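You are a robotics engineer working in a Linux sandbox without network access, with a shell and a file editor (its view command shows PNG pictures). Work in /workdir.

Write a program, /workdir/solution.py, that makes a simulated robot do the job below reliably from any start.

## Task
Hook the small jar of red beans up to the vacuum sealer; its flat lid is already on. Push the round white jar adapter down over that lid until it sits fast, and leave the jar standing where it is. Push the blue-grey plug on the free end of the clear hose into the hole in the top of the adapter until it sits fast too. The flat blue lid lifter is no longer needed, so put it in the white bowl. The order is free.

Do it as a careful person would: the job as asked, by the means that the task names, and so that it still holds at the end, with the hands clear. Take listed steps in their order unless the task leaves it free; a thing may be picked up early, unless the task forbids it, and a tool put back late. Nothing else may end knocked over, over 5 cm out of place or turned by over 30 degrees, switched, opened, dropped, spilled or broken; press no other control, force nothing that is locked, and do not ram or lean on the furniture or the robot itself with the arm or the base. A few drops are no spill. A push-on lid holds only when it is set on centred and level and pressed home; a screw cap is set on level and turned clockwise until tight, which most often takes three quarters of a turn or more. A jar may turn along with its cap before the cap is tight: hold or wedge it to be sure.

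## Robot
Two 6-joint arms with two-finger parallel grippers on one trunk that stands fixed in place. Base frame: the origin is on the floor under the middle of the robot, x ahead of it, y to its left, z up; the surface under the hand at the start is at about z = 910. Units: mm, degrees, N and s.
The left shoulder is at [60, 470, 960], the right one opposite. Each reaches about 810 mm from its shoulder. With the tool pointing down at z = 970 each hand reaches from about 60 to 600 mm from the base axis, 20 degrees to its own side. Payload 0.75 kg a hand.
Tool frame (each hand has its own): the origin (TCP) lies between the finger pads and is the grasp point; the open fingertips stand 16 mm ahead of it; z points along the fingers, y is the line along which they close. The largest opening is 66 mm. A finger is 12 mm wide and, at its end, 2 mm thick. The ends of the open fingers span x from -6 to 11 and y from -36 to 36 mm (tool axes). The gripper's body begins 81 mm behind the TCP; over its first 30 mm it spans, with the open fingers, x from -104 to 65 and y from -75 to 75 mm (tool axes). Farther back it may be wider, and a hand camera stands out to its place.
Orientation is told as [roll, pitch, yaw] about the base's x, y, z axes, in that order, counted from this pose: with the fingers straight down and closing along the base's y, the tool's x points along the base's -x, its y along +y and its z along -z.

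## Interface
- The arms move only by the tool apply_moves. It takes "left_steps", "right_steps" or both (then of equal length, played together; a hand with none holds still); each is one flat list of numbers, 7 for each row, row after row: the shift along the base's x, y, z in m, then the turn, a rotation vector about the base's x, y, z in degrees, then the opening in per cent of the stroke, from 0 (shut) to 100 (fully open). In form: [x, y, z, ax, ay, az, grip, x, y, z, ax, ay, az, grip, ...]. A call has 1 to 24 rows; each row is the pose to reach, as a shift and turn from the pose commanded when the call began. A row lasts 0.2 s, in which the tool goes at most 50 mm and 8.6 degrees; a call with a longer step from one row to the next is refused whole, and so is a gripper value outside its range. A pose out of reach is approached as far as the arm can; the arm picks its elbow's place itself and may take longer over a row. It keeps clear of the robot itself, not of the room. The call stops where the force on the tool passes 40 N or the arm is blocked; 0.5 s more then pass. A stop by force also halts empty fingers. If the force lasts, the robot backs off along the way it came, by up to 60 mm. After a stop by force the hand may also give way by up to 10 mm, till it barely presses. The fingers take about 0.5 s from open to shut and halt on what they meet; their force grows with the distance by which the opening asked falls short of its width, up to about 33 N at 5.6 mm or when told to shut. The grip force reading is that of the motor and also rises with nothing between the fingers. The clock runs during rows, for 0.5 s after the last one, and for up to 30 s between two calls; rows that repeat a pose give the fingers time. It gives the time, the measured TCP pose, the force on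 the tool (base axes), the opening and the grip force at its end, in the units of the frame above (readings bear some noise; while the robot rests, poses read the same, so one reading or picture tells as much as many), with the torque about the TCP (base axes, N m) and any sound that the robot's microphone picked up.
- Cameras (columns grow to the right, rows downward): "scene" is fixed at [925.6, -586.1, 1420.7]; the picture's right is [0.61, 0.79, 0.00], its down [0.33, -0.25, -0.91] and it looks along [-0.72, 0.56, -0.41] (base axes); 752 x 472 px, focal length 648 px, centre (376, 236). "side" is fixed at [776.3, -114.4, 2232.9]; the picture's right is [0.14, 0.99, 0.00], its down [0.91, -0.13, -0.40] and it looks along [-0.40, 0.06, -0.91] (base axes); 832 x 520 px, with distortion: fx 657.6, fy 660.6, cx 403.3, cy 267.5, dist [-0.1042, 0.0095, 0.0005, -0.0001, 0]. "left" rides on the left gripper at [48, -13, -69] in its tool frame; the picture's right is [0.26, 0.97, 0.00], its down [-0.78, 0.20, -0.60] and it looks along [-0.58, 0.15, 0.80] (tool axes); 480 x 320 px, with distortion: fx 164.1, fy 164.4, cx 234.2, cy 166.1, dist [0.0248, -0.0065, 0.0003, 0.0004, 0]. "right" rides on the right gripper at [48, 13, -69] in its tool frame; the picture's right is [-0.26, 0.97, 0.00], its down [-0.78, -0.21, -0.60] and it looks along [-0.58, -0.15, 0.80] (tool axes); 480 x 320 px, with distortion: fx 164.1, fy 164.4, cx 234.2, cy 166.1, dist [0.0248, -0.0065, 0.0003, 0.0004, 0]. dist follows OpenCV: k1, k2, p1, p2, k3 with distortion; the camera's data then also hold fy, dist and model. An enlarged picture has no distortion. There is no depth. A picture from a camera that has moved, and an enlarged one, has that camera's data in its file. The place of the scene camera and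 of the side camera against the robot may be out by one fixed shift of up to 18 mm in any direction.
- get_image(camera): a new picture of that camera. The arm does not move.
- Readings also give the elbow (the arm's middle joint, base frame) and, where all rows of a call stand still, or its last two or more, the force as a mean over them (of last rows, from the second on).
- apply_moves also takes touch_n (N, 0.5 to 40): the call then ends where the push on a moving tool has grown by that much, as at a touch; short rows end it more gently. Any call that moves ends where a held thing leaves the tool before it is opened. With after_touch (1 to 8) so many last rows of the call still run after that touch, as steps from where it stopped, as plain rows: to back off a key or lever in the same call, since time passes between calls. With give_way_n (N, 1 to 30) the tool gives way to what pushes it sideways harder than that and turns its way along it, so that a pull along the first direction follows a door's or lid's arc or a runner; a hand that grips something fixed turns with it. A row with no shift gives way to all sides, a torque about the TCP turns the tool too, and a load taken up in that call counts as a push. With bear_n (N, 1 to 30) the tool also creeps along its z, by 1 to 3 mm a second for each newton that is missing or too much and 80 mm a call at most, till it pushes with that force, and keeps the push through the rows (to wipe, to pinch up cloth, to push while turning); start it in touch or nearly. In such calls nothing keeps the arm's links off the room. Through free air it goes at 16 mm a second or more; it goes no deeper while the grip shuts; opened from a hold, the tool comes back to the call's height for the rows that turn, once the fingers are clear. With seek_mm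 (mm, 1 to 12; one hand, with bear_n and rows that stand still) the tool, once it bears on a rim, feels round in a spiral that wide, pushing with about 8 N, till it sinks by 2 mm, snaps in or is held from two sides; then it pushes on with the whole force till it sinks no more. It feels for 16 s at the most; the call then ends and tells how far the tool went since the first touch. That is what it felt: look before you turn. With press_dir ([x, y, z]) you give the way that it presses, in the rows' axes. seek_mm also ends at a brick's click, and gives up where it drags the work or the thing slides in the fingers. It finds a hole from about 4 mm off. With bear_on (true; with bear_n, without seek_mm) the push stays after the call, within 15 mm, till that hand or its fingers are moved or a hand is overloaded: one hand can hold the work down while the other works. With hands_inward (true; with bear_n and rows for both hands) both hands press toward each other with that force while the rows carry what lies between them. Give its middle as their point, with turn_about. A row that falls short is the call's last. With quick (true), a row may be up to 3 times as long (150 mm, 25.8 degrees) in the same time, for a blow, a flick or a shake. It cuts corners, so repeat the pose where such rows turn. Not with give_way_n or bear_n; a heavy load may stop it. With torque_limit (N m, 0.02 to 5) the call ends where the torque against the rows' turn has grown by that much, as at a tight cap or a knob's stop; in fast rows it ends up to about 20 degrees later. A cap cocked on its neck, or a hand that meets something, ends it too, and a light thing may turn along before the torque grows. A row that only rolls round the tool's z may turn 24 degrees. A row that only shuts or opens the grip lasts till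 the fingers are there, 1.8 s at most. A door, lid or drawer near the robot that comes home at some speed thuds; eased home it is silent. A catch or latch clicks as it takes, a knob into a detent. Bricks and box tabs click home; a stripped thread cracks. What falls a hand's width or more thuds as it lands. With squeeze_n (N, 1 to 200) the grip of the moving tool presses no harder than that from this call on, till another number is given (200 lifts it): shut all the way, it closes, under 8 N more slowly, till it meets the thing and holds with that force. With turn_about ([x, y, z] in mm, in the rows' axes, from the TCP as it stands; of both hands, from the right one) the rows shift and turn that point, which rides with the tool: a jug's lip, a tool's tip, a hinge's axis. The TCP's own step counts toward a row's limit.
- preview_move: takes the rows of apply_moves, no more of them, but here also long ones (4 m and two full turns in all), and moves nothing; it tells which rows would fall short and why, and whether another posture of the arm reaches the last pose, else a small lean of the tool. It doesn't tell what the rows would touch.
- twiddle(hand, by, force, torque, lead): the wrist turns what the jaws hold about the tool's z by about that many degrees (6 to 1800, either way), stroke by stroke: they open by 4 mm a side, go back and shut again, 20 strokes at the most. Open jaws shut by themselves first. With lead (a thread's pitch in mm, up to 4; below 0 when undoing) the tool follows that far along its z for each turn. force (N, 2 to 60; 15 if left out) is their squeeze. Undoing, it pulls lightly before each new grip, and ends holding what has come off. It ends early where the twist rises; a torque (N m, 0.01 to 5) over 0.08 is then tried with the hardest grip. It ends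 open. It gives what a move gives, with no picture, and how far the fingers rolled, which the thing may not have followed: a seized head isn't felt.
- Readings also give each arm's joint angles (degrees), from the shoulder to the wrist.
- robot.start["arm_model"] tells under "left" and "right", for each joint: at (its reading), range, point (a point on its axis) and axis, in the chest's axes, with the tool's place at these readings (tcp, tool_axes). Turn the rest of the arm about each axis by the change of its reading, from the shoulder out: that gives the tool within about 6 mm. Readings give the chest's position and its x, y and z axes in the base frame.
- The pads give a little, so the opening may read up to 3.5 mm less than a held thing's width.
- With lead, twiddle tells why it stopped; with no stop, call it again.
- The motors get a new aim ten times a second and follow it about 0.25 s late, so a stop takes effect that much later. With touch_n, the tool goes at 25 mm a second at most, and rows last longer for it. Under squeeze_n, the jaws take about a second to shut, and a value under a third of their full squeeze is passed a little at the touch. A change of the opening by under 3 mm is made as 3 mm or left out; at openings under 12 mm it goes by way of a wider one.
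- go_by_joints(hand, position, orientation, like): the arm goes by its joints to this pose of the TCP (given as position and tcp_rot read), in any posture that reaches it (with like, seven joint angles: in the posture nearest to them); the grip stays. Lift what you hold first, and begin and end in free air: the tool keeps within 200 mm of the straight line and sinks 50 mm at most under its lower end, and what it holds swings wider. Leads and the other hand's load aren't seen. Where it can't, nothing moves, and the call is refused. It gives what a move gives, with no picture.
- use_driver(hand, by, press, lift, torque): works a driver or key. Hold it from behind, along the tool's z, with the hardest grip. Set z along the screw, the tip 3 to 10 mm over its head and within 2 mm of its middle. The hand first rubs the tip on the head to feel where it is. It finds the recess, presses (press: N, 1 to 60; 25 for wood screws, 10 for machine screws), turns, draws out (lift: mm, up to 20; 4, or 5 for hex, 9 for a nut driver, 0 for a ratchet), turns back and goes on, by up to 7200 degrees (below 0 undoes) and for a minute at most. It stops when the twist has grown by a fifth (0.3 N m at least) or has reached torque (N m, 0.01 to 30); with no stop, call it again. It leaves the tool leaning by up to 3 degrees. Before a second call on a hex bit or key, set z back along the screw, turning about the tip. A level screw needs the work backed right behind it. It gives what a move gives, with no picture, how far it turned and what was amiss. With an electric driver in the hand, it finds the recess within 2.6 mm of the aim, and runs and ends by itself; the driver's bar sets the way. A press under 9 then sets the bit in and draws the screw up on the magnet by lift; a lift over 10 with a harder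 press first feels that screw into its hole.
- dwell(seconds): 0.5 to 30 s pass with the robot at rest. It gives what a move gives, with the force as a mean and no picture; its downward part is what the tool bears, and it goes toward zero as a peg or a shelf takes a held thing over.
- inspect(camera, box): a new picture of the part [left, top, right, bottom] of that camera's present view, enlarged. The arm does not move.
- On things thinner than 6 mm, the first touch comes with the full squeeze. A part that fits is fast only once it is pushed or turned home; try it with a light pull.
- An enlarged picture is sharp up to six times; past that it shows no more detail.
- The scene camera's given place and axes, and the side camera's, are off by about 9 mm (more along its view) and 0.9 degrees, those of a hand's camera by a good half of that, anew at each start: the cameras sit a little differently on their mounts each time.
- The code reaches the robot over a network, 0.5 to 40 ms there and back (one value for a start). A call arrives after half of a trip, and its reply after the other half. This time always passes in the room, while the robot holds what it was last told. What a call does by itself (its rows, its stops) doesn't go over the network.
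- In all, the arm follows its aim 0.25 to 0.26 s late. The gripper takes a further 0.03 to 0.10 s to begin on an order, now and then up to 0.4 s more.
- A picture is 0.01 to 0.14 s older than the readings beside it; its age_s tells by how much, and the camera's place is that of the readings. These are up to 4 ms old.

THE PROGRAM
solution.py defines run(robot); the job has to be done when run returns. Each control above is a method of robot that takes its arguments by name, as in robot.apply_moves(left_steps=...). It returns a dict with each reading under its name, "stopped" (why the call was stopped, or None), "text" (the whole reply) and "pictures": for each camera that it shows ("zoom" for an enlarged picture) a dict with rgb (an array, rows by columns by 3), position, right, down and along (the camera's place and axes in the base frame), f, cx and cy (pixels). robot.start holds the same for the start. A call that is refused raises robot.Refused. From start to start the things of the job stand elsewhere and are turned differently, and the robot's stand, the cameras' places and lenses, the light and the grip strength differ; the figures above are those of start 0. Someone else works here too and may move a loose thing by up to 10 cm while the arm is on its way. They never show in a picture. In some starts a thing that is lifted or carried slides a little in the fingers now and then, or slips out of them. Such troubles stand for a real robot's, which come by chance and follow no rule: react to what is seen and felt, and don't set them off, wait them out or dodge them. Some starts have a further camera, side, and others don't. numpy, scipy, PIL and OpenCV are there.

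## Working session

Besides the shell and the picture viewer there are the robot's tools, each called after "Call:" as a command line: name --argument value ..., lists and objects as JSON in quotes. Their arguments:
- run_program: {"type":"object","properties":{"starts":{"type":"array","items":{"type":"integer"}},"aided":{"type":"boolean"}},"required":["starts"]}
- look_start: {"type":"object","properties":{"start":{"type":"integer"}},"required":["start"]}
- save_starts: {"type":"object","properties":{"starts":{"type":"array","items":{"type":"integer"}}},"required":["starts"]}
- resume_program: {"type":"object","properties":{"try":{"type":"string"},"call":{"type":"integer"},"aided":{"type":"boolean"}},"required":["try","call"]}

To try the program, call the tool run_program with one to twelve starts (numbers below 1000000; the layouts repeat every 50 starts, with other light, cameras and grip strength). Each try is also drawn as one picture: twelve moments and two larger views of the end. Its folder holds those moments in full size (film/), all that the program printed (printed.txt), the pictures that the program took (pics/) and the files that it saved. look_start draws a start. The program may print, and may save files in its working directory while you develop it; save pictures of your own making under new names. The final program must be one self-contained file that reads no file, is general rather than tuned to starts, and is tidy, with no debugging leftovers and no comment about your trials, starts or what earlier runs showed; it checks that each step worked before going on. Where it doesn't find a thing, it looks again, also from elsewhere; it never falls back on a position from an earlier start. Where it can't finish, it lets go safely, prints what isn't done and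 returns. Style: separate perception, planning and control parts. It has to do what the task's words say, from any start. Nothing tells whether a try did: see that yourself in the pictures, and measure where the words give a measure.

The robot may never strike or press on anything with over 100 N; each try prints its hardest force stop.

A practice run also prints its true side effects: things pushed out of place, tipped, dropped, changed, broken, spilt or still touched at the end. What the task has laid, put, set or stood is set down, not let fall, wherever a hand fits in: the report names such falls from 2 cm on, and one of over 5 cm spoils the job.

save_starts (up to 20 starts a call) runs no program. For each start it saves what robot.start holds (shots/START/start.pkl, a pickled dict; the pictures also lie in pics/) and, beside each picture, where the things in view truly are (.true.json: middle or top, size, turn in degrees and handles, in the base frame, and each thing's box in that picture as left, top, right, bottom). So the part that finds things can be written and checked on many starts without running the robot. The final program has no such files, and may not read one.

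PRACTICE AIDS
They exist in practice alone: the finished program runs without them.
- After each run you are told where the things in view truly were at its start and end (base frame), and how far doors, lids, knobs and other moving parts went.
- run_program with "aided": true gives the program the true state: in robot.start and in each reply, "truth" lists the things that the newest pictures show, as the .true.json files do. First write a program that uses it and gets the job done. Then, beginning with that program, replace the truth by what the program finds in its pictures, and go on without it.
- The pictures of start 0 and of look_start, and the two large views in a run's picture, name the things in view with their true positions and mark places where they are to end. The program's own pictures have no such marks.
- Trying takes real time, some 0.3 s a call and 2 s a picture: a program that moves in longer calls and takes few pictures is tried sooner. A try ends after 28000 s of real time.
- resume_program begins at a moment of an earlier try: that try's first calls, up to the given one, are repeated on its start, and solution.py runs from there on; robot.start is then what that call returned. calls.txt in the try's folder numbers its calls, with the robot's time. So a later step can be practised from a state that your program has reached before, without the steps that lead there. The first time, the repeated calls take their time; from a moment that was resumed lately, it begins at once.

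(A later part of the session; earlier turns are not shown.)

```bash
cd /workdir && cat src/p0_geom.py src/p1_fit.py
```

```text
"""Hooks the jar up to the vacuum sealer and puts the lid lifter in the bowl.

Perception fits shape models of the things to the edges in the camera pictures. Planning picks the hand,
the grasp and the route, by way of a handier spot if no grasp serves both ends; a hemmed-in lid lifter is
first slid into the open. Control steers each thing into its seat by sight and presses it until it snaps.
After any trouble the job sets down what it holds, looks for the things again and goes on from there.
Units are mm, degrees and N, in the base frame.
"""
import collections
import itertools

import cv2
import numpy as np
from scipy.linalg import block_diag
from scipy.spatial.transform import Rotation

UP = np.array([0.0, 0.0, 1.0])
TABLE = 910.0
SHOULDERS = {"left": np.array([60.0, 470.0, 960.0]), "right": np.array([60.0, -470.0, 960.0])}


class Trouble(Exception):
    """A step did not work out; the message tells how."""


# ---------------------------------------------------------------- geometry

def unit(v):
    v = np.asarray(v, float)
    return v / max(np.linalg.norm(v), 1e-12)


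def turn(vector):
    """Rotation matrix of a rotation vector in degrees."""
    return Rotation.from_rotvec(np.asarray(vector, float), degrees=True).as_matrix()


def about_z(angle):
    c, s = np.cos(np.radians(angle)), np.sin(np.radians(angle))
    return np.array([[c, -s, 0], [s, c, 0], [0, 0, 1]])


def about_y(angle):
    c, s = np.cos(np.radians(angle)), np.sin(np.radians(angle))
    return np.array([[c, 0, s], [0, 1, 0], [-s, 0, c]])


def turn_vector(matrix):
    return Rotation.from_matrix(matrix).as_rotvec(degrees=True)


def turn_between(a, b):
    """Smallest rotation that takes direction a to direction b."""
    return turn(unit(np.cross(a, b)) * angle_between(a, b))


def angle_between(a, b):
    return np.degrees(np.arctan2(np.linalg.norm(np.cross(a, b)), np.dot(a, b)))


def level(heading):
    """Horizontal unit vector with this heading in degrees."""
    return np.array([np.cos(np.radians(heading)), np.sin(np.radians(heading)), 0.0])


def heading_of(v):
    return np.degrees(np.arctan2(v[1], v[0]))


def flat(v):
    return np.array([v[0], v[1], 0.0])


def norm(v):
    return float(np.linalg.norm(v))


class Pose:
    """A rigid placement: origin p and axes R."""

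    def __init__(self, p=(0, 0, 0), R=None):
        self.p = np.array(p, float)
        self.R = np.eye(3) if R is None else np.array(R, float)

    def __mul__(self, other):
        return Pose(self.at(other.p), self.R @ other.R)

    def at(self, points):
        return np.asarray(points, float) @ self.R.T + self.p

    def inverse(self):
        return Pose(-self.R.T @ self.p, self.R.T)

    def moved(self, shift, rotation=None):
        return Pose(self.p + shift, self.R if rotation is None else turn(rotation) @ self.R)

    @property
    def axis(self):
        return self.R[:, 2]


def steps_between(start, end, longest, widest):
    """Poses on the straight way from start to end, at most these mm and degrees apart."""
    shift, rotation = end.p - start.p, turn_vector(end.R @ start.R.T)
    count = int(np.ceil(max(norm(shift) / longest, norm(rotation) / widest, 1)))
    return [start.moved(shift * k / count, rotation * k / count) for k in range(1, count + 1)]


def way_through(poses, longest, widest):
    return [step for start, end in zip(poses, poses[1:]) for step in steps_between(start, end, longest, widest)]


def lying(heading):
    """Axes of a long thing flat on the table: x up, z along this heading."""
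    return np.column_stack([UP, np.cross(level(heading), UP), level(heading)])


# ------------------------------------------------- perception: contour fitting

class View:
    """An undistorted picture with its camera."""

    def __init__(self, rgb, f, centre, pose):
        self.rgb, self.f, self.centre, self.pose = rgb, f, np.array(centre, float), pose
        self.size = np.array(rgb.shape[1::-1])
        self.hidden = np.zeros(rgb.shape[:2], np.uint8)
        self.light = np.log(rgb.astype(np.float32) + 12)
        self._edge_maps = {}

    @classmethod
    def of(cls, picture):
        axes = np.column_stack([picture["right"], picture["down"], picture["along"]])
        return cls(picture["rgb"], picture["f"], (picture["cx"], picture["cy"]),
                   Pose(picture["position"], Rotation.from_matrix(axes).as_matrix()))

    def copy(self):
        view = View(self.rgb, self.f, self.centre, self.pose)
        view.hidden = self.hidden.copy()
        return view

    def shrunk(self, factor):
        if factor > 0.9:
            return self
        small = cv2.resize(self.rgb, None, fx=factor, fy=factor, interpolation=cv2.INTER_AREA)
        view = View(small, self.f * factor, (self.centre + 0.5) * factor - 0.5, self.pose)
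        view.hidden = cv2.resize(self.hidden, small.shape[1::-1], interpolation=cv2.INTER_NEAREST)
        return view

    def project(self, points):
        local = (np.asarray(points, float) - self.pose.p) @ self.pose.R
        return self.centre + self.f * local[..., :2] / np.maximum(local[..., 2:], 1.0)

    def depth(self, points):
        return (np.asarray(points, float) - self.pose.p) @ self.pose.axis

    def shows(self, pixels):
        """Which pixels lie in the picture and are not covered."""
        inside = np.all((pixels > 2) & (pixels < self.size - 3), axis=-1)
        at = np.clip(pixels, 0, self.size - 1).astype(int)
        return inside & (self.hidden[at[..., 1], at[..., 0]] == 0)

    def cover(self, points, margin=3):
        """Marks the convex solid with these corners as hiding what lies behind it."""
        points = points[self.depth(points) > 3]
        if len(points) > 2:
            hull = cv2.convexHull(np.clip(self.project(points), -2e4, 2e4).astype(np.int32))
            cv2.fillConvexPoly(self.hidden, hull, 1)
            cv2.polylines(self.hidden, [hull], True, 1, 2 * margin)

    def sample(self, image, pixels):
        pixels = pixels.astype(np.float32)
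        return cv2.remap(image, pixels[..., 0], pixels[..., 1], cv2.INTER_LINEAR,
                         borderMode=cv2.BORDER_REPLICATE)

    def edge_maps(self, cue, blur):
        """Edge evidence for 16 directions of the outward normal, widened to about blur pixels."""
        if (cue, blur) not in self._edge_maps:
            smooth = cv2.GaussianBlur(self.light, (0, 0), 0.6 + 0.25 * blur)
            gy, gx = np.gradient(smooth, axis=(0, 1))
            maps = []
            for k in range(16):
                c, s = np.float32(np.cos(k * np.pi / 8)), np.float32(np.sin(k * np.pi / 8))
                found = edge_evidence(c * gx + s * gy, c * gy - s * gx, cue)
                found = cv2.dilate(found, np.ones((blur | 1, blur | 1), np.uint8))
                found -= 0.8 * cv2.blur(found, (6 * blur + 7,) * 2)
                found[self.hidden > 0] = 0.08
                maps.append(np.pad(found[1:-1, 1:-1], 1, constant_values=0.08))
            self._edge_maps[cue, blur] = np.array(maps)
        return self._edge_maps[cue, blur]


def redness(light):
    return light[..., 0] - light[..., 1] - np.abs(light[..., 1] - light[..., 2])


def blueness(light):
    return (light[..., 1] + light[..., 2]) / 2 - light[..., 0]


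def edge_strength(slope, cue):
    """How well a colour slope (outward, per pixel) suits a thing with this look."""
    if cue == "dark":
        return slope.mean(-1)
    if cue in ("blue", "on blue"):
        return (3.0 if cue == "blue" else -3.0) * (slope[..., 0] - slope[..., 2]) + 0.15 * np.abs(slope.mean(-1))
    return np.sqrt(np.mean(slope ** 2, axis=-1))


def edge_evidence(across, along, cue):
    """0 to 1: a clear edge that runs in the expected direction."""
    strength = edge_strength(across, cue) - 1.5 * np.abs(edge_strength(along, cue))
    strength = np.maximum(strength - 0.002, 0)
    return strength / (strength + 0.012)


class Part:
    """A convex piece of a thing, or a mark on it. Its outline counts where keep(points, camera) holds.

    Of blue pieces only their common silhouette counts."""

    def __init__(self, corners, cue="any", keep=None, mark=False, weight=1.0):
        self.corners = np.asarray(corners, float)
        self.cue, self.keep, self.mark, self.weight = cue, keep, mark, weight
        self.height = self.corners[:, 2].mean()


def lathe(profile, count=72):
    """Corners of the solid of revolution through these (radius, height) pairs."""
    return loft([(r, r, z) for r, z in profile], count)


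def loft(sections, count=32, squareness=2.0):
    """Corners of a solid along z through these (half x, half y, z) superellipses."""
    angles = np.linspace(0, 2 * np.pi, count, endpoint=False)
    ring = np.column_stack([np.cos(angles), np.sin(angles)])
    ring /= np.linalg.norm(ring, squareness, axis=1, keepdims=True)
    return np.concatenate([np.column_stack([ring * [x, y], np.full(count, z)]) for x, y, z in sections])


def box(xs, ys, zs):
    return np.array([[x, y, z] for x in xs for y in ys for z in zs], float)


class Outline:
    """Points on the visible contours of a model (parts stacked along its z) in one view."""

    def __init__(self, view, model, pose, spacing=4.0):
        eye = pose.inverse().at(view.pose.p)
        hulls, pieces = [], []
        for part in model:
            corners = pose.at(part.corners)
            pixels = view.project(corners)
            order = cv2.convexHull(pixels.astype(np.float32), returnPoints=False)[:, 0]
            hulls.append(pixels[order])
            if len(order) < 3 or view.depth(corners).min() < 5:
                pieces.append((np.zeros((0, 3)), np.zeros((0, 2))))
            else:
                pieces.append(self._walk(part.corners[order], pixels[order], view.depth(corners[order]), spacing))
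        points, normals, cues, weights = [], [], [], []
        for part, (local, normal) in zip(model, pieces):
            pixels = view.project(pose.at(local))
            seen = np.ones(len(local), bool) if part.keep is None else part.keep(local, eye)
            for other, hull in zip(model, hulls):
                in_front = (other.height - part.height) * (eye[2] - part.height) > 0
                if (in_front and not (part.mark or other.mark)) or (part.cue == "blue" and other is not part):
                    seen &= ~self._inside(hull, pixels)
            points.append(local[seen])
            normals.append(normal[seen])
            cues += [part.cue] * seen.sum()
            weights += [part.weight] * seen.sum()
        self.points = pose.at(np.concatenate(points))
        self.normals, self.cues, self.weights = np.concatenate(normals), np.array(cues), np.array(weights)
        self.pixels = view.project(self.points)

    @staticmethod
    def _walk(corners, pixels, depths, spacing):
        sides = np.roll(pixels, -1, 0) - pixels
        lengths = np.linalg.norm(sides, axis=1) + 1e-9
        ends = np.cumsum(lengths)
        count = int(np.clip(ends[-1] / spacing, 12, 400))
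        steps = (np.arange(count) + 0.5) * ends[-1] / count
        side = np.searchsorted(ends, steps)
        share = 1 - (ends[side] - steps) / lengths[side]
        after = (side + 1) % len(corners)
        share = (share / depths[after] / (share / depths[after] + (1 - share) / depths[side]))[:, None]
        normals = sides[side, ::-1] * [1, -1] / lengths[side, None]
        return corners[side] * (1 - share) + corners[after] * share, normals

    @staticmethod
    def _inside(hull, pixels):
        sides = np.roll(hull, -1, 0) - hull
        normals = sides[:, ::-1] * [1, -1] / (np.linalg.norm(sides, axis=1)[:, None] + 1e-9)
        return np.all(pixels @ normals.T - np.sum(hull * normals, axis=1) < 1.0, axis=1)


def rate_shifts(view, model, pose, shifts, blur):
    """Edge evidence for the model at each of these shifts from its pose."""
    outline = Outline(view, model, pose)
    if len(outline.points) < 8:
        return np.zeros(len(shifts))
    pick = np.unique(np.linspace(0, len(outline.points) - 1, 140).astype(int))
    bins = np.round(np.arctan2(outline.normals[pick, 1], outline.normals[pick, 0]) * 8 / np.pi).astype(int) % 16
    pixels = np.clip(np.round(view.project(outline.points[pick] + shifts[:, None])), 0, view.size - 1).astype(int)
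    total = np.zeros(len(shifts))
    for cue in set(outline.cues[pick]):
        of = outline.cues[pick] == cue
        total += view.edge_maps(cue, blur)[bins[of], pixels[:, of, 1], pixels[:, of, 0]] @ outline.weights[pick][of]
    return total / outline.weights[pick].sum()


def edge_profiles(view, outline, reach):
    """Edge evidence and strength along each contour point's normal, every half pixel."""
    offsets = np.arange(-reach - 0.5, reach + 0.6, 0.5)
    smooth = cv2.GaussianBlur(view.light, (0, 0), 0.8)
    centres = outline.pixels[:, None] + offsets[None, :, None] * outline.normals[:, None]
    tangents = outline.normals[:, None, ::-1] * [1, -1]
    strips = [view.sample(smooth, centres + k * tangents) for k in (-1.5, 0, 1.5)]
    mean = sum(strips) / 3
    across, along = mean[:, 2:] - mean[:, :-2], (strips[2] - strips[0])[:, 1:-1] / 3
    evidence, strength = np.zeros(across.shape[:2]), np.zeros(across.shape[:2])
    for cue in set(outline.cues):
        of = outline.cues == cue
        evidence[of] = edge_evidence(across[of], along[of], cue)
        strength[of] = edge_strength(across[of] * np.exp(mean[of, 1:-1].mean(-1, keepdims=True) / 1.5), cue)
    return offsets[1:-1], evidence * view.shows(centres[:, 1:-1]), strength


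class Fit:
    """A fitted pose, the share of its outline that lies on edges and the share that is in view."""

    def __init__(self, pose, support=0.0, seen=0.0, spread=None):
        self.pose, self.support, self.seen, self.spread = pose, support, seen, spread


def refine(view, model, pose, prior, sigmas, reach=6.0):
    """Pulls the model onto the nearby edges; sigmas (mm in base axes, degrees in its own) tie it to the prior."""
    axes = block_diag(np.eye(3), prior.R)
    stiffness = axes @ np.diag(1 / np.square(sigmas)) @ axes.T
    fit = Fit(pose)
    for tolerance in np.array([0.6, 0.45, 0.3, 0.2, 0.12, 0.1]) * reach + 0.3:
        outline = Outline(view, model, pose)
        seen = view.shows(outline.pixels)
        if seen.sum() < 12:
            return Fit(pose)
        offsets, evidence, strength = edge_profiles(view, outline, int(2.5 * tolerance) + 2)
        left, middle, right = strength[:, :-2], strength[:, 1:-1], strength[:, 2:]
        peaks = evidence[:, 1:-1] * ((middle >= left) & (middle > right)) * seen[:, None]
        places = offsets[1:-1] + 0.25 * np.clip((right - left) / np.maximum(2 * middle - left - right, 1e-9), -1, 1)
        arms = outline.points - pose.p
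        nudges = [*np.eye(3), *(np.radians(np.cross(axis, arms)) for axis in np.eye(3))]
        motions = [view.project(outline.points + 0.01 * nudge) - outline.pixels for nudge in nudges]
        slopes = np.column_stack([np.sum(motion * outline.normals, 1) for motion in motions]) / 0.01
        drift = np.concatenate([pose.p - prior.p, turn_vector(pose.R @ prior.R.T)])
        step, rows = np.zeros(6), np.arange(len(arms))
        for _ in range(5):
            likeness = peaks * np.exp(-0.5 * ((places - (slopes @ step)[:, None]) / tolerance) ** 2)
            best = likeness.argmax(1)
            weights = likeness[rows, best] * outline.weights * 0.3 / tolerance ** 2
            information = slopes.T @ (slopes * weights[:, None]) + stiffness
            step = np.linalg.solve(information, slopes.T @ (weights * places[rows, best]) - stiffness @ drift)
        pose = pose.moved(step[:3], step[3:])
        support = np.minimum(likeness[rows, best] / 0.5, 1) @ outline.weights / outline.weights[seen].sum()
        fit = Fit(pose, support, seen.mean(), np.linalg.inv(information))
    return fit


def blue_spill(view, model, pose):
    """The share of a blue thing's outline beyond which the picture goes on just as blue."""
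    outline = Outline(view, model, pose)
    step = outline.normals * max(1.5 * view.f / view.depth(pose.p), 3)
    counted = (outline.cues == "blue") & view.shows(outline.pixels + step)
    probes = (outline.pixels + np.multiply.outer([-1, 1], step))[:, counted]
    if probes.shape[1] < 12:
        return 0.0
    inside, outside = view.sample(blueness(view.light), probes)
    return np.mean(outside > 0.7 * np.median(inside) + 0.3 * np.median(outside))


def locate(view, model, priors, sigmas, across, deep, tries=4):
    """Best fit within `across` mm sideways and `deep` mm along the line of sight of any prior pose."""
    corners = np.concatenate([part.corners for part in model])
    middle = corners.mean(0)
    sight = priors[0].at(middle) - view.pose.p
    if sight @ view.pose.axis < 10:
        return Fit(priors[0])
    extent = np.ptp(view.project(priors[0].at(corners)), axis=0).max()
    small = view.shrunk(110 / extent)
    shrink = small.f / view.f
    pixel = (sight @ view.pose.axis) / small.f
    side = unit(np.cross(sight, view.pose.R[:, 1]))
    count = int(np.clip(across / (2 * pixel), 1, 24))
    blur = int(np.clip(1.4 * across / count / pixel, 3, 7))
    layers = int(np.clip(deep / norm(sight) * extent * shrink / 4 + 0.7, 0, 6))
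    steps = np.arange(-count, count + 1) * across / count
    depths = np.arange(-layers, layers + 1) * deep / max(layers, 1)
    a, b, c = (g.reshape(-1, 1) for g in np.meshgrid(steps, steps, depths))
    shifts = a * side + b * np.cross(unit(sight), side) + c * unit(sight)
    rated = np.array([rate_shifts(small, model, prior, shifts, blur) for prior in priors])
    fits = []
    for _ in range(tries):
        which, index = np.unravel_index(rated.argmax(), rated.shape)
        prior = priors[which]
        fit = refine(small, model, prior.moved(shifts[index]), prior, sigmas, reach=1.0 + blur)
        if shrink < 1:
            fit = refine(view, model, fit.pose, prior, sigmas, reach=max(1.3 / shrink, 3.0))
        drift = (fit.pose.at(middle) - prior.at(middle)) / sigmas[:3]
        merit = fit.support * min(fit.seen + 0.3, 1) - blue_spill(view, model, fit.pose) - 0.04 * drift @ drift
        fits.append((merit, fit))
        near = np.hypot(a - a[index], b - b[index]) < 1.5 * blur * pixel
        rated[which, (near & (np.abs(c - c[index]) < 1.5 * deep / max(layers, 1)))[:, 0]] = -1
    return max(fits, key=lambda entry: entry[0])[1]
```

```bash
cd /workdir && cat src/p2_models.py src/p3_eyes.py
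```

```text
# --------------------------------------------------- perception: thing models

KNOB_TOP, RECESS_FLOOR = 52.0, 46.7
HOLE = Pose([0, 0, RECESS_FLOOR])
FINGERTIP = np.array([5.5, 0.0, 16.0])


def above(height):
    return lambda points, eye: points[:, 2] > height


def below(height):
    return lambda points, eye: points[:, 2] < height


def seen_from_above(height):
    return lambda points, eye: np.full(len(points), eye[2] > height)


def seen_in_recess(points, eye):
    """Whether a point on the floor of the adapter's recess shows over the rim."""
    at_rim = points + (eye - points) * (KNOB_TOP - RECESS_FLOOR) / max(eye[2] - RECESS_FLOOR, 1e-3)
    return np.hypot(at_rim[:, 0], at_rim[:, 1]) < 15.5


def fingers(opening):
    wedge = np.concatenate([box([0.5, 10.5], [0, 2], [16]), box([-14, 17.3], [3.3, 16.7], [-20])])
    return [Part((wedge + [0, opening / 2, 0]) * [1, side, 1], "dark", above(-15)) for side in (-1, 1)]


def finger_solids(opening):
    solid = np.concatenate([box([0.5, 10.5], [0, 2], [16]), box([-22, 20], [4, 22], [-35]),
                            box([-29, 28], [6, 26], [-55])])
    return [(solid + [0, opening / 2, 0]) * [1, side, 1] for side in (-1, 1)]


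class Kind:
    """What is known of one of the job's things: its shape, how it rests and its colour."""

    def __init__(self, name, model, radius, rest, least_support, rolls=(), colour=None, blob=0.0):
        self.name, self.model, self.radius, self.rest = name, model, radius, rest
        self.least_support, self.rolls, self.long = least_support, rolls, bool(rolls)
        self.colour, self.blob = colour, blob
        self.corners = np.concatenate([part.corners for part in model])
        self.middle = (self.corners.min(0) + self.corners.max(0)) / 2
        self.spine = self.middle + np.outer(np.linspace(-0.9, 0.9, 5) if self.long else [0], radius * UP)

    def placed(self, middle, axes):
        """The pose with these axes in which the thing's middle is at this point."""
        return Pose(middle - axes @ self.middle, axes)

    def resting(self, point):
        """The poses in which the thing may rest on the table at this point."""
        turns = [lying(heading) @ about_z(roll) for roll in self.rolls for heading in range(0, 360, 12)]
        return [self.grounded(self.placed(point, axes)) for axes in turns or [np.eye(3)]]

    def grounded(self, pose, floor=TABLE):
        """The pose raised or lowered until the thing rests on a floor at this height."""
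        bottom = pose.at(self.corners)[:, 2].min() if self.long else pose.at(self.middle)[2] - self.rest
        return pose.moved((floor - bottom) * UP)

    def strayed(self, pose, other):
        """Whether the thing lies quite differently in these two poses."""
        return norm(pose.at(self.middle) - other.at(self.middle)) > 32 or angle_between(pose.axis, other.axis) > 20

    def around(self, pose, angle):
        """The pose and, for a long thing, those up to this angle from it, on any side and either way round."""
        if not (self.long and angle):
            return [pose]
        return [self.placed(pose.at(self.middle), about_z(way + heading) @ pose.R @ about_z(roll))
                for way in (0, 180) for roll in self.rolls for heading in sorted(range(-angle, angle + 1, 12), key=abs)]


ADAPTER = Kind("adapter", [
    Part(lathe([(44.3, 0), (45, 1.2), (45, 12.2), (44.5, 13.7)])),
    Part(lathe([(40.8, 14), (38.5, 25.5), (37.3, 27.1), (12, 37.5)]), keep=above(15.5)),
    Part(lathe([(12.9, 42), (20.4, 47), (21.5, 50), (21.2, 51.8)]), keep=above(43)),
    Part(lathe([(16.5, KNOB_TOP)]), keep=seen_from_above(60), mark=True, weight=0.5),
    Part(lathe([(3.5, RECESS_FLOOR)], 36), "dark", seen_in_recess, mark=True, weight=3.0),
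], radius=45, rest=26, least_support=0.4)

JAR = Kind("jar", [
    Part(lathe([(33.4, -2.7), (33.4, -1), (32.4, 0)])),
    Part(lathe([(28.9, 0)]), mark=True, weight=0.3),
], radius=41, rest=123, least_support=0.5, colour=redness, blob=18)

CAPPED_JAR = Kind("jar with the adapter", ADAPTER.model, radius=45, rest=134, least_support=0.45,
                  colour=redness, blob=18)

BOWL = Kind("bowl", [
    Part(lathe([(34.4, 0), (34.4, 6)])),
    Part(lathe([(38.4, 8), (51.2, 18), (61.7, 30), (69.3, 44), (73.4, 58), (74.5, 67), (74, 68)]), keep=above(9)),
    Part(lathe([(73, 68)]), mark=True, weight=0.5),
], radius=75, rest=34, least_support=0.5)

LIFTER = Kind("lid lifter", [
    Part(loft([(4, 10.3, -59), (5.5, 11.8, -56.5), (5.5, 11.6, 33), (4, 10.5, 35)], squareness=4.7) + [5.5, 0, 0],
         "blue"),
    Part(box([0, 3.2], [-16, 16], [34.2, 56]), "blue"),
    Part(box([0, 16], [-16, 16], [55.4, 59]), "blue",
         lambda points, eye: (points[:, 0] < 14) | (np.abs(points[:, 1]) > 13)),
    Part(box([16, 17.2], [-12, 12], [49, 58]), "on blue",
         lambda points, eye: np.full(len(points), eye[0] > 40), mark=True),
], radius=61, rest=8, least_support=0.55, rolls=(0, 90, 180, 270), colour=blueness, blob=20)

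PLUG = Kind("plug", [
    Part(lathe([(2.3, 0), (2.7, 8.1)], 24), "blue", below(7)),
    Part(lathe([(4.8, 8.1), (4.8, 13)], 24), "blue", below(12)),
    Part(np.concatenate([lathe([(4.8, 13)], 16),
                         loft([(6.1, 8.5, 14.9), (6.1, 8.5, 37.3), (5, 7.4, 39)], squareness=3.7)]),
         "blue", lambda points, eye: np.hypot(points[:, 0], points[:, 1]) > 5.2),
], radius=22, rest=6, least_support=0.45, rolls=(0, 90), colour=blueness, blob=7)


# ---------------------------------------------- perception: where to look closer

WORK_AREA = np.array([[210.0, -460.0], [680.0, 480.0]])
CELL = 4.0


def likely_places(view, kind, area, count=3):
    """Points of the table within area ([low, high] corners) where the view suggests this thing."""
    xs, ys = (np.arange(low, high, CELL) for low, high in area.T)
    height = TABLE + (min(kind.rest, 22) if kind.colour else kind.rest)
    grid = np.stack(np.meshgrid(xs, ys, [height], indexing="ij"), -1)[:, :, 0]
    seen = view.shows(view.project(grid)) & (view.depth(grid) > 30)
    if not seen.any():
        return []
    score = (colour_score if kind.colour else outline_score)(view, kind, grid, seen)
    score[~seen] = 0
    places = []
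    while len(places) < count and score.max() > 0.05:
        places.append(grid[np.unravel_index(score.argmax(), score.shape)])
        score[np.linalg.norm(grid - places[-1], axis=-1) < max(kind.radius, 35)] = 0
    return places


def colour_score(view, kind, grid, seen):
    """How much more of the thing's colour a patch of its size has than every side of it."""
    colour = view.sample(kind.colour(view.light), view.project(grid))
    colour[~seen] = np.median(colour[seen])
    patch = cv2.GaussianBlur(colour, (0, 0), 0.7 * kind.blob / CELL)
    step = (1.5 * kind.radius + 5) / CELL
    around = [cv2.warpAffine(patch, np.array([[1, 0, step * np.cos(a)], [0, 1, step * np.sin(a)]]),
                             patch.shape[::-1], borderMode=cv2.BORDER_REFLECT)
              for a in np.arange(12) * np.pi / 6]
    return patch - np.sort(around, axis=0)[-1 if kind is PLUG else -3]


def outline_score(view, kind, grid, seen):
    """Edge evidence for the thing's outline at every point, worked out tile by tile."""
    score = np.zeros(grid.shape[:2])
    tile = int(np.clip(np.median(view.depth(grid[seen])) / 8 / CELL, 12, 40))
    for i in range(0, grid.shape[0], tile):
        for j in range(0, grid.shape[1], tile):
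            part = np.s_[i:i + tile, j:j + tile]
            if seen[part].any():
                points = grid[part][seen[part]]
                pose = kind.resting(points.mean(0))[0]
                rated = [rate_shifts(view, kind.model, pose, points - points.mean(0) + rise * UP, 3)
                         for rise in (-20, 0, 20)]
                score[part][seen[part]] = np.max(rated, axis=0)
    return score


def lifter_shows_in(view, bowl):
    """Whether a fair share of the inside of the bowl at this pose is strongly blue."""
    disc = np.concatenate([lathe([(radius, 35)], radius) for radius in range(6, 55, 6)])
    pixels = view.project(bowl.at(disc))[None]
    blue = view.sample(blueness(view.light), pixels)[view.shows(pixels)]
    dbg('blue share', np.percentile(blue, [25, 50, 80, 90, 95]).round(2).tolist() if len(blue) else None)  #dbg
    return len(blue) > 100 and np.percentile(blue, 92) - np.percentile(blue, 25) > 0.4


# --------------------------------------------------------- perception: cameras

class Camera:
    """One of the robot's cameras. A hand's camera rides on that arm's tool."""

    def __init__(self, link, name):
        self.link, self.name, self.on_hand = link, name, name in SHOULDERS
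        self.lens = link.first_pictures[name]
        self.size = np.array(self.lens["rgb"].shape[1::-1])
        self.mount = self.carrier().inverse() * View.of(self.lens).pose
        self.correction, self.best_support = Pose(), 0.6

    def carrier(self):
        return self.link.tool(self.name) if self.on_hand else Pose()

    def pose(self):
        return self.carrier() * self.correction * self.mount

    def raw_pixels(self, points):
        local = self.pose().inverse().at(points)
        plane = np.clip(local[:, :2] / np.maximum(local[:, 2:], 1.0), -1.6, 1.6)
        k1, k2 = self.lens.get("dist", (0, 0))[:2]
        square = np.sum(plane ** 2, axis=1, keepdims=True)
        return self.lens["f"] * plane * (1 + k1 * square + k2 * square ** 2) + [self.lens["cx"], self.lens["cy"]]

    def enlarge(self, centre, half):
        centre = np.clip(centre, half, self.size - half)
        frame = [int(round(value)) for value in (*(centre - half), *(centre + half))]
        view = View.of(self.link.call("inspect", camera=self.name, box=frame)["pictures"]["zoom"])
        if self.on_hand:
            view.pose = self.carrier() * self.correction * self.link.reading(self.name).inverse() * view.pose
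        return view

    def without_fingers(self, view):
        if self.on_hand:
            for solid in finger_solids(self.link.opening(self.name)):
                view.cover(self.carrier().at(solid), 4)
        return view

    def overview(self):
        return self.without_fingers(self.enlarge(self.size / 2, self.size / 2))

    def zoom(self, points, margin):
        """An enlarged view of these points and margin mm round them, or None if they are out of sight."""
        middle = self.pose().inverse().at(points.mean(0))
        pixels = self.raw_pixels(points)
        low, high = pixels.min(0), pixels.max(0)
        if middle[2] < 20 or np.any(high < 0) or np.any(low > self.size):
            return None
        spare = margin * self.lens["f"] * norm(middle) / middle[2] ** 2
        low, high = np.maximum(low - spare, 0), np.minimum(high + spare, self.size)
        share = np.clip(np.max((high - low) / self.size), 1 / 6, 1)
        return self.without_fingers(self.enlarge((low + high) / 2, share * self.size / 2))

    def calibrate(self):
        """Finds how the camera sits on its mount from the look of the open fingers, until that is well known."""
        if self.best_support < 0.87:
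            model, nominal = fingers(self.link.opening(self.name)), self.carrier() * self.correction
            view = self.enlarge(self.size / 2, self.size * 0.28)
            fit = locate(view, model, [nominal], [10, 10, 12, 0.4, 0.4, 0.4], 15, 18, tries=14)
            keep_fit(self, view, 'fingers', model, fit)  #dbg
            if fit.support > self.best_support + 0.03:
                self.correction, self.best_support = fit.pose.inverse() * nominal, fit.support
            dbg('mount', self.name, (fit.pose.inverse() * nominal).p, 'sup %.2f' % fit.support)  #dbg

    def fit(self, view, kind, priors, doubt, tilt=4.0):
        """The thing's fit within about `doubt` mm of one of the priors, or None if it is not there."""
        if view is None:
            return None
        spin = 15.0 if kind.long else 0.01
        rise, deep = (min(doubt, 13), min(doubt, 24)) if self.on_hand else (doubt, 2 * doubt)
        fit = locate(view, kind.model, priors, [doubt, doubt, rise, tilt, tilt, spin], doubt, deep,
                     tries=14 + min(len(priors), 20) if self.on_hand and doubt > 12 else 5 + len(priors) // 10)
        keep_fit(self, view, kind.name, kind.model, fit)  #dbg
        return fit if fit.support > kind.least_support and fit.seen > 0.15 else None

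    def measure(self, kind, priors, doubt, tilt=4.0):
        view = self.zoom(np.concatenate([prior.at(kind.corners) for prior in priors]), doubt + 5)
        return self.fit(view, kind, priors, doubt, 2 * tilt if kind.long else tilt)

    def search(self, kind, known):
        """Fits of the thing anywhere on the table, the best first; `known` things are passed over."""
        view = self.overview()
        for other, pose in known.items():
            if other is not kind:
                view.cover(pose.at(other.corners), int(8 * view.f / max(view.depth(pose.p), 100)))
        fits = []
        for place in likely_places(view, kind, WORK_AREA, 4):
            fit = self.measure(kind, kind.resting(place), 35, 4 if self.on_hand else 1.5)
            if fit and fit.seen > 0.6:
                fits.append(fit)
                if fit.support > kind.least_support + 0.18:
                    break
        return sorted(fits, key=lambda fit: -fit.support)


# ------------------------------------------ perception: a held thing at its seat

class Seat:
    """Where a held thing goes on its base thing, and how deep it then sits.

    It is lined up within `tolerance` at each of the heights `stages`, then lowered through the heights
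    `entry`, from which it may stray by `slack`."""

    def __init__(self, kind, base, point, depth, stages, entry, tolerance, slack):
        self.kind, self.base, self.frame, self.depth = kind, base, Pose(point), depth
        self.stages, self.entry, self.tolerance, self.slack = stages, entry, tolerance, slack

    def home(self, base_pose):
        """The pose of the thing once it is in."""
        return Pose(base_pose.at(self.frame.p) - self.depth * UP)


SEATS = {
    ADAPTER: Seat(ADAPTER, JAR, [0, 0, 0], 16.0, stages=(62, 24, 6), entry=(0, -2, -5, -9, -13, -17),
                  tolerance=0.8, slack=4.5),
    PLUG: Seat(PLUG, CAPPED_JAR, HOLE.p, 7.7, stages=(35, 14, 5), entry=(0, -1.5), tolerance=0.7, slack=1.4),
}


def near_side(adapter, view):
    """Corners of the part of the adapter that hides what goes into its hole."""
    toward = unit(flat(adapter.inverse().at(view.pose.p)))
    ring = lathe([(21, RECESS_FLOOR), (21, KNOB_TOP), (30, 20)])
    return adapter.at(ring[ring @ toward > np.where(ring[:, 2] > RECESS_FLOOR, 16, 0)])


MODEL_SPREAD = np.diag([0.06, 0.06, 1.4, 0.2, 0.2, 0.2])


class Sighting:
    """A thing's pose in its seat's frame, with its covariance and the line of sight along which it was seen."""

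    def __init__(self, pose, spread, sight=np.zeros(3)):
        self.pose, self.spread, self.sight = pose, spread, sight

    def blurred(self, share):
        """The same, unsure of the distance by this share of it."""
        along = np.append(share * self.sight, np.zeros(3))
        return Sighting(self.pose, self.spread + np.outer(along, along), self.sight)

    def crosses(self, other):
        """Whether the two were seen from clearly different sides and agree."""
        apart = self.pose.p - other.pose.p
        spread = sum(sighting.blurred(0.02).spread[:3, :3] for sighting in (self, other)) + np.eye(3)
        return 15 < angle_between(self.sight, other.sight) < 165 and apart @ np.linalg.solve(spread, apart) < 12


class Witness:
    """A camera that watches a held thing come to its seat; it is at rest unless it rides with that thing."""

    def __init__(self, camera, seat, base_pose, rides):
        self.camera, self.seat, self.rides = camera, seat, rides
        self.base, self.known = Fit(base_pose), False
        self.overshoot = np.zeros(3)

    def report(self, gaps, doubt, fingers_at):
        """A sighting or None. `gaps` are the poses expected, `fingers_at` the fingers' solids in the thing's frame."""
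        kind, base = self.seat.kind, self.seat.base
        gaps = [gap.moved(self.overshoot) for gap in gaps]
        expected = self.base.pose * self.seat.frame * gaps[0]
        base_doubt = min(doubt, 8) if self.known else 30
        view = self.camera.zoom(np.concatenate([expected.at(kind.corners), self.base.pose.at(base.corners)]),
                                max(doubt, base_doubt) + 4)
        if view is None:
            return None
        if not self._fit_base(view.copy(), expected, base_doubt, fingers_at):
            return None
        seat = self.base.pose * self.seat.frame
        expected = seat * gaps[0]
        for solid in fingers_at if doubt < 6 else ():
            if view.depth(expected.at(solid[:4].mean(0))) < view.depth(expected.at(GRIPS[kind].point)) - 2:
                view.cover(expected.at(solid))
        if kind is PLUG:
            view.cover(near_side(self.base.pose, view), 1)
        fit = self.camera.fit(view, kind, [seat * gap for gap in gaps], doubt, tilt=2 + doubt / 3)
        if fit is None:
            return None
        return Sighting(seat.inverse() * fit.pose, fit.spread + self.base.spread + MODEL_SPREAD,
                        (fit.pose.at(kind.middle) - view.pose.p) @ seat.R)

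    def learn(self, sighting, gap):
        """Notes by how much it misjudges the distance, given the gap found together with another witness."""
        along = unit(sighting.sight)
        self.overshoot = along * ((sighting.pose.p - gap.p) @ along)

    def rectified(self, sighting):
        return Sighting(sighting.pose.moved(-self.overshoot), sighting.spread, sighting.sight)

    def _fit_base(self, view, expected, doubt, fingers_at):
        """Tells whether the base is placed. A camera at rest keeps its last good fit while the base is hidden."""
        if self.known:
            for solid in (self.seat.kind.corners, *fingers_at):
                view.cover(expected.at(solid))
        fit = self.camera.fit(view, self.seat.base, [self.base.pose], doubt, 4 if self.camera.on_hand else 1)
        if fit and (fit.seen > 0.75 or self.rides or not self.known):
            self.base, self.known = fit, True
        return bool(fit) if self.rides else self.known


def fuse(sightings):
    """The pose on which the sightings agree; one that is far off counts little."""
    first = sightings[0].pose
    gaps = [np.append(each.pose.p - first.p, turn_vector(each.pose.R @ first.R.T)) for each in sightings]
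    sharpness = [np.linalg.inv(each.spread) for each in sightings]
    weights = np.ones(len(sightings))
    for _ in range(8):
        mean = np.linalg.solve(sum(w * s for w, s in zip(weights, sharpness)),
                               sum(w * s @ gap for w, s, gap in zip(weights, sharpness, gaps)))
        weights = [1 / (1 + (gap - mean) @ s @ (gap - mean) / 10) for s, gap in zip(sharpness, gaps)]
    return first.moved(mean[:3], mean[3:])
```

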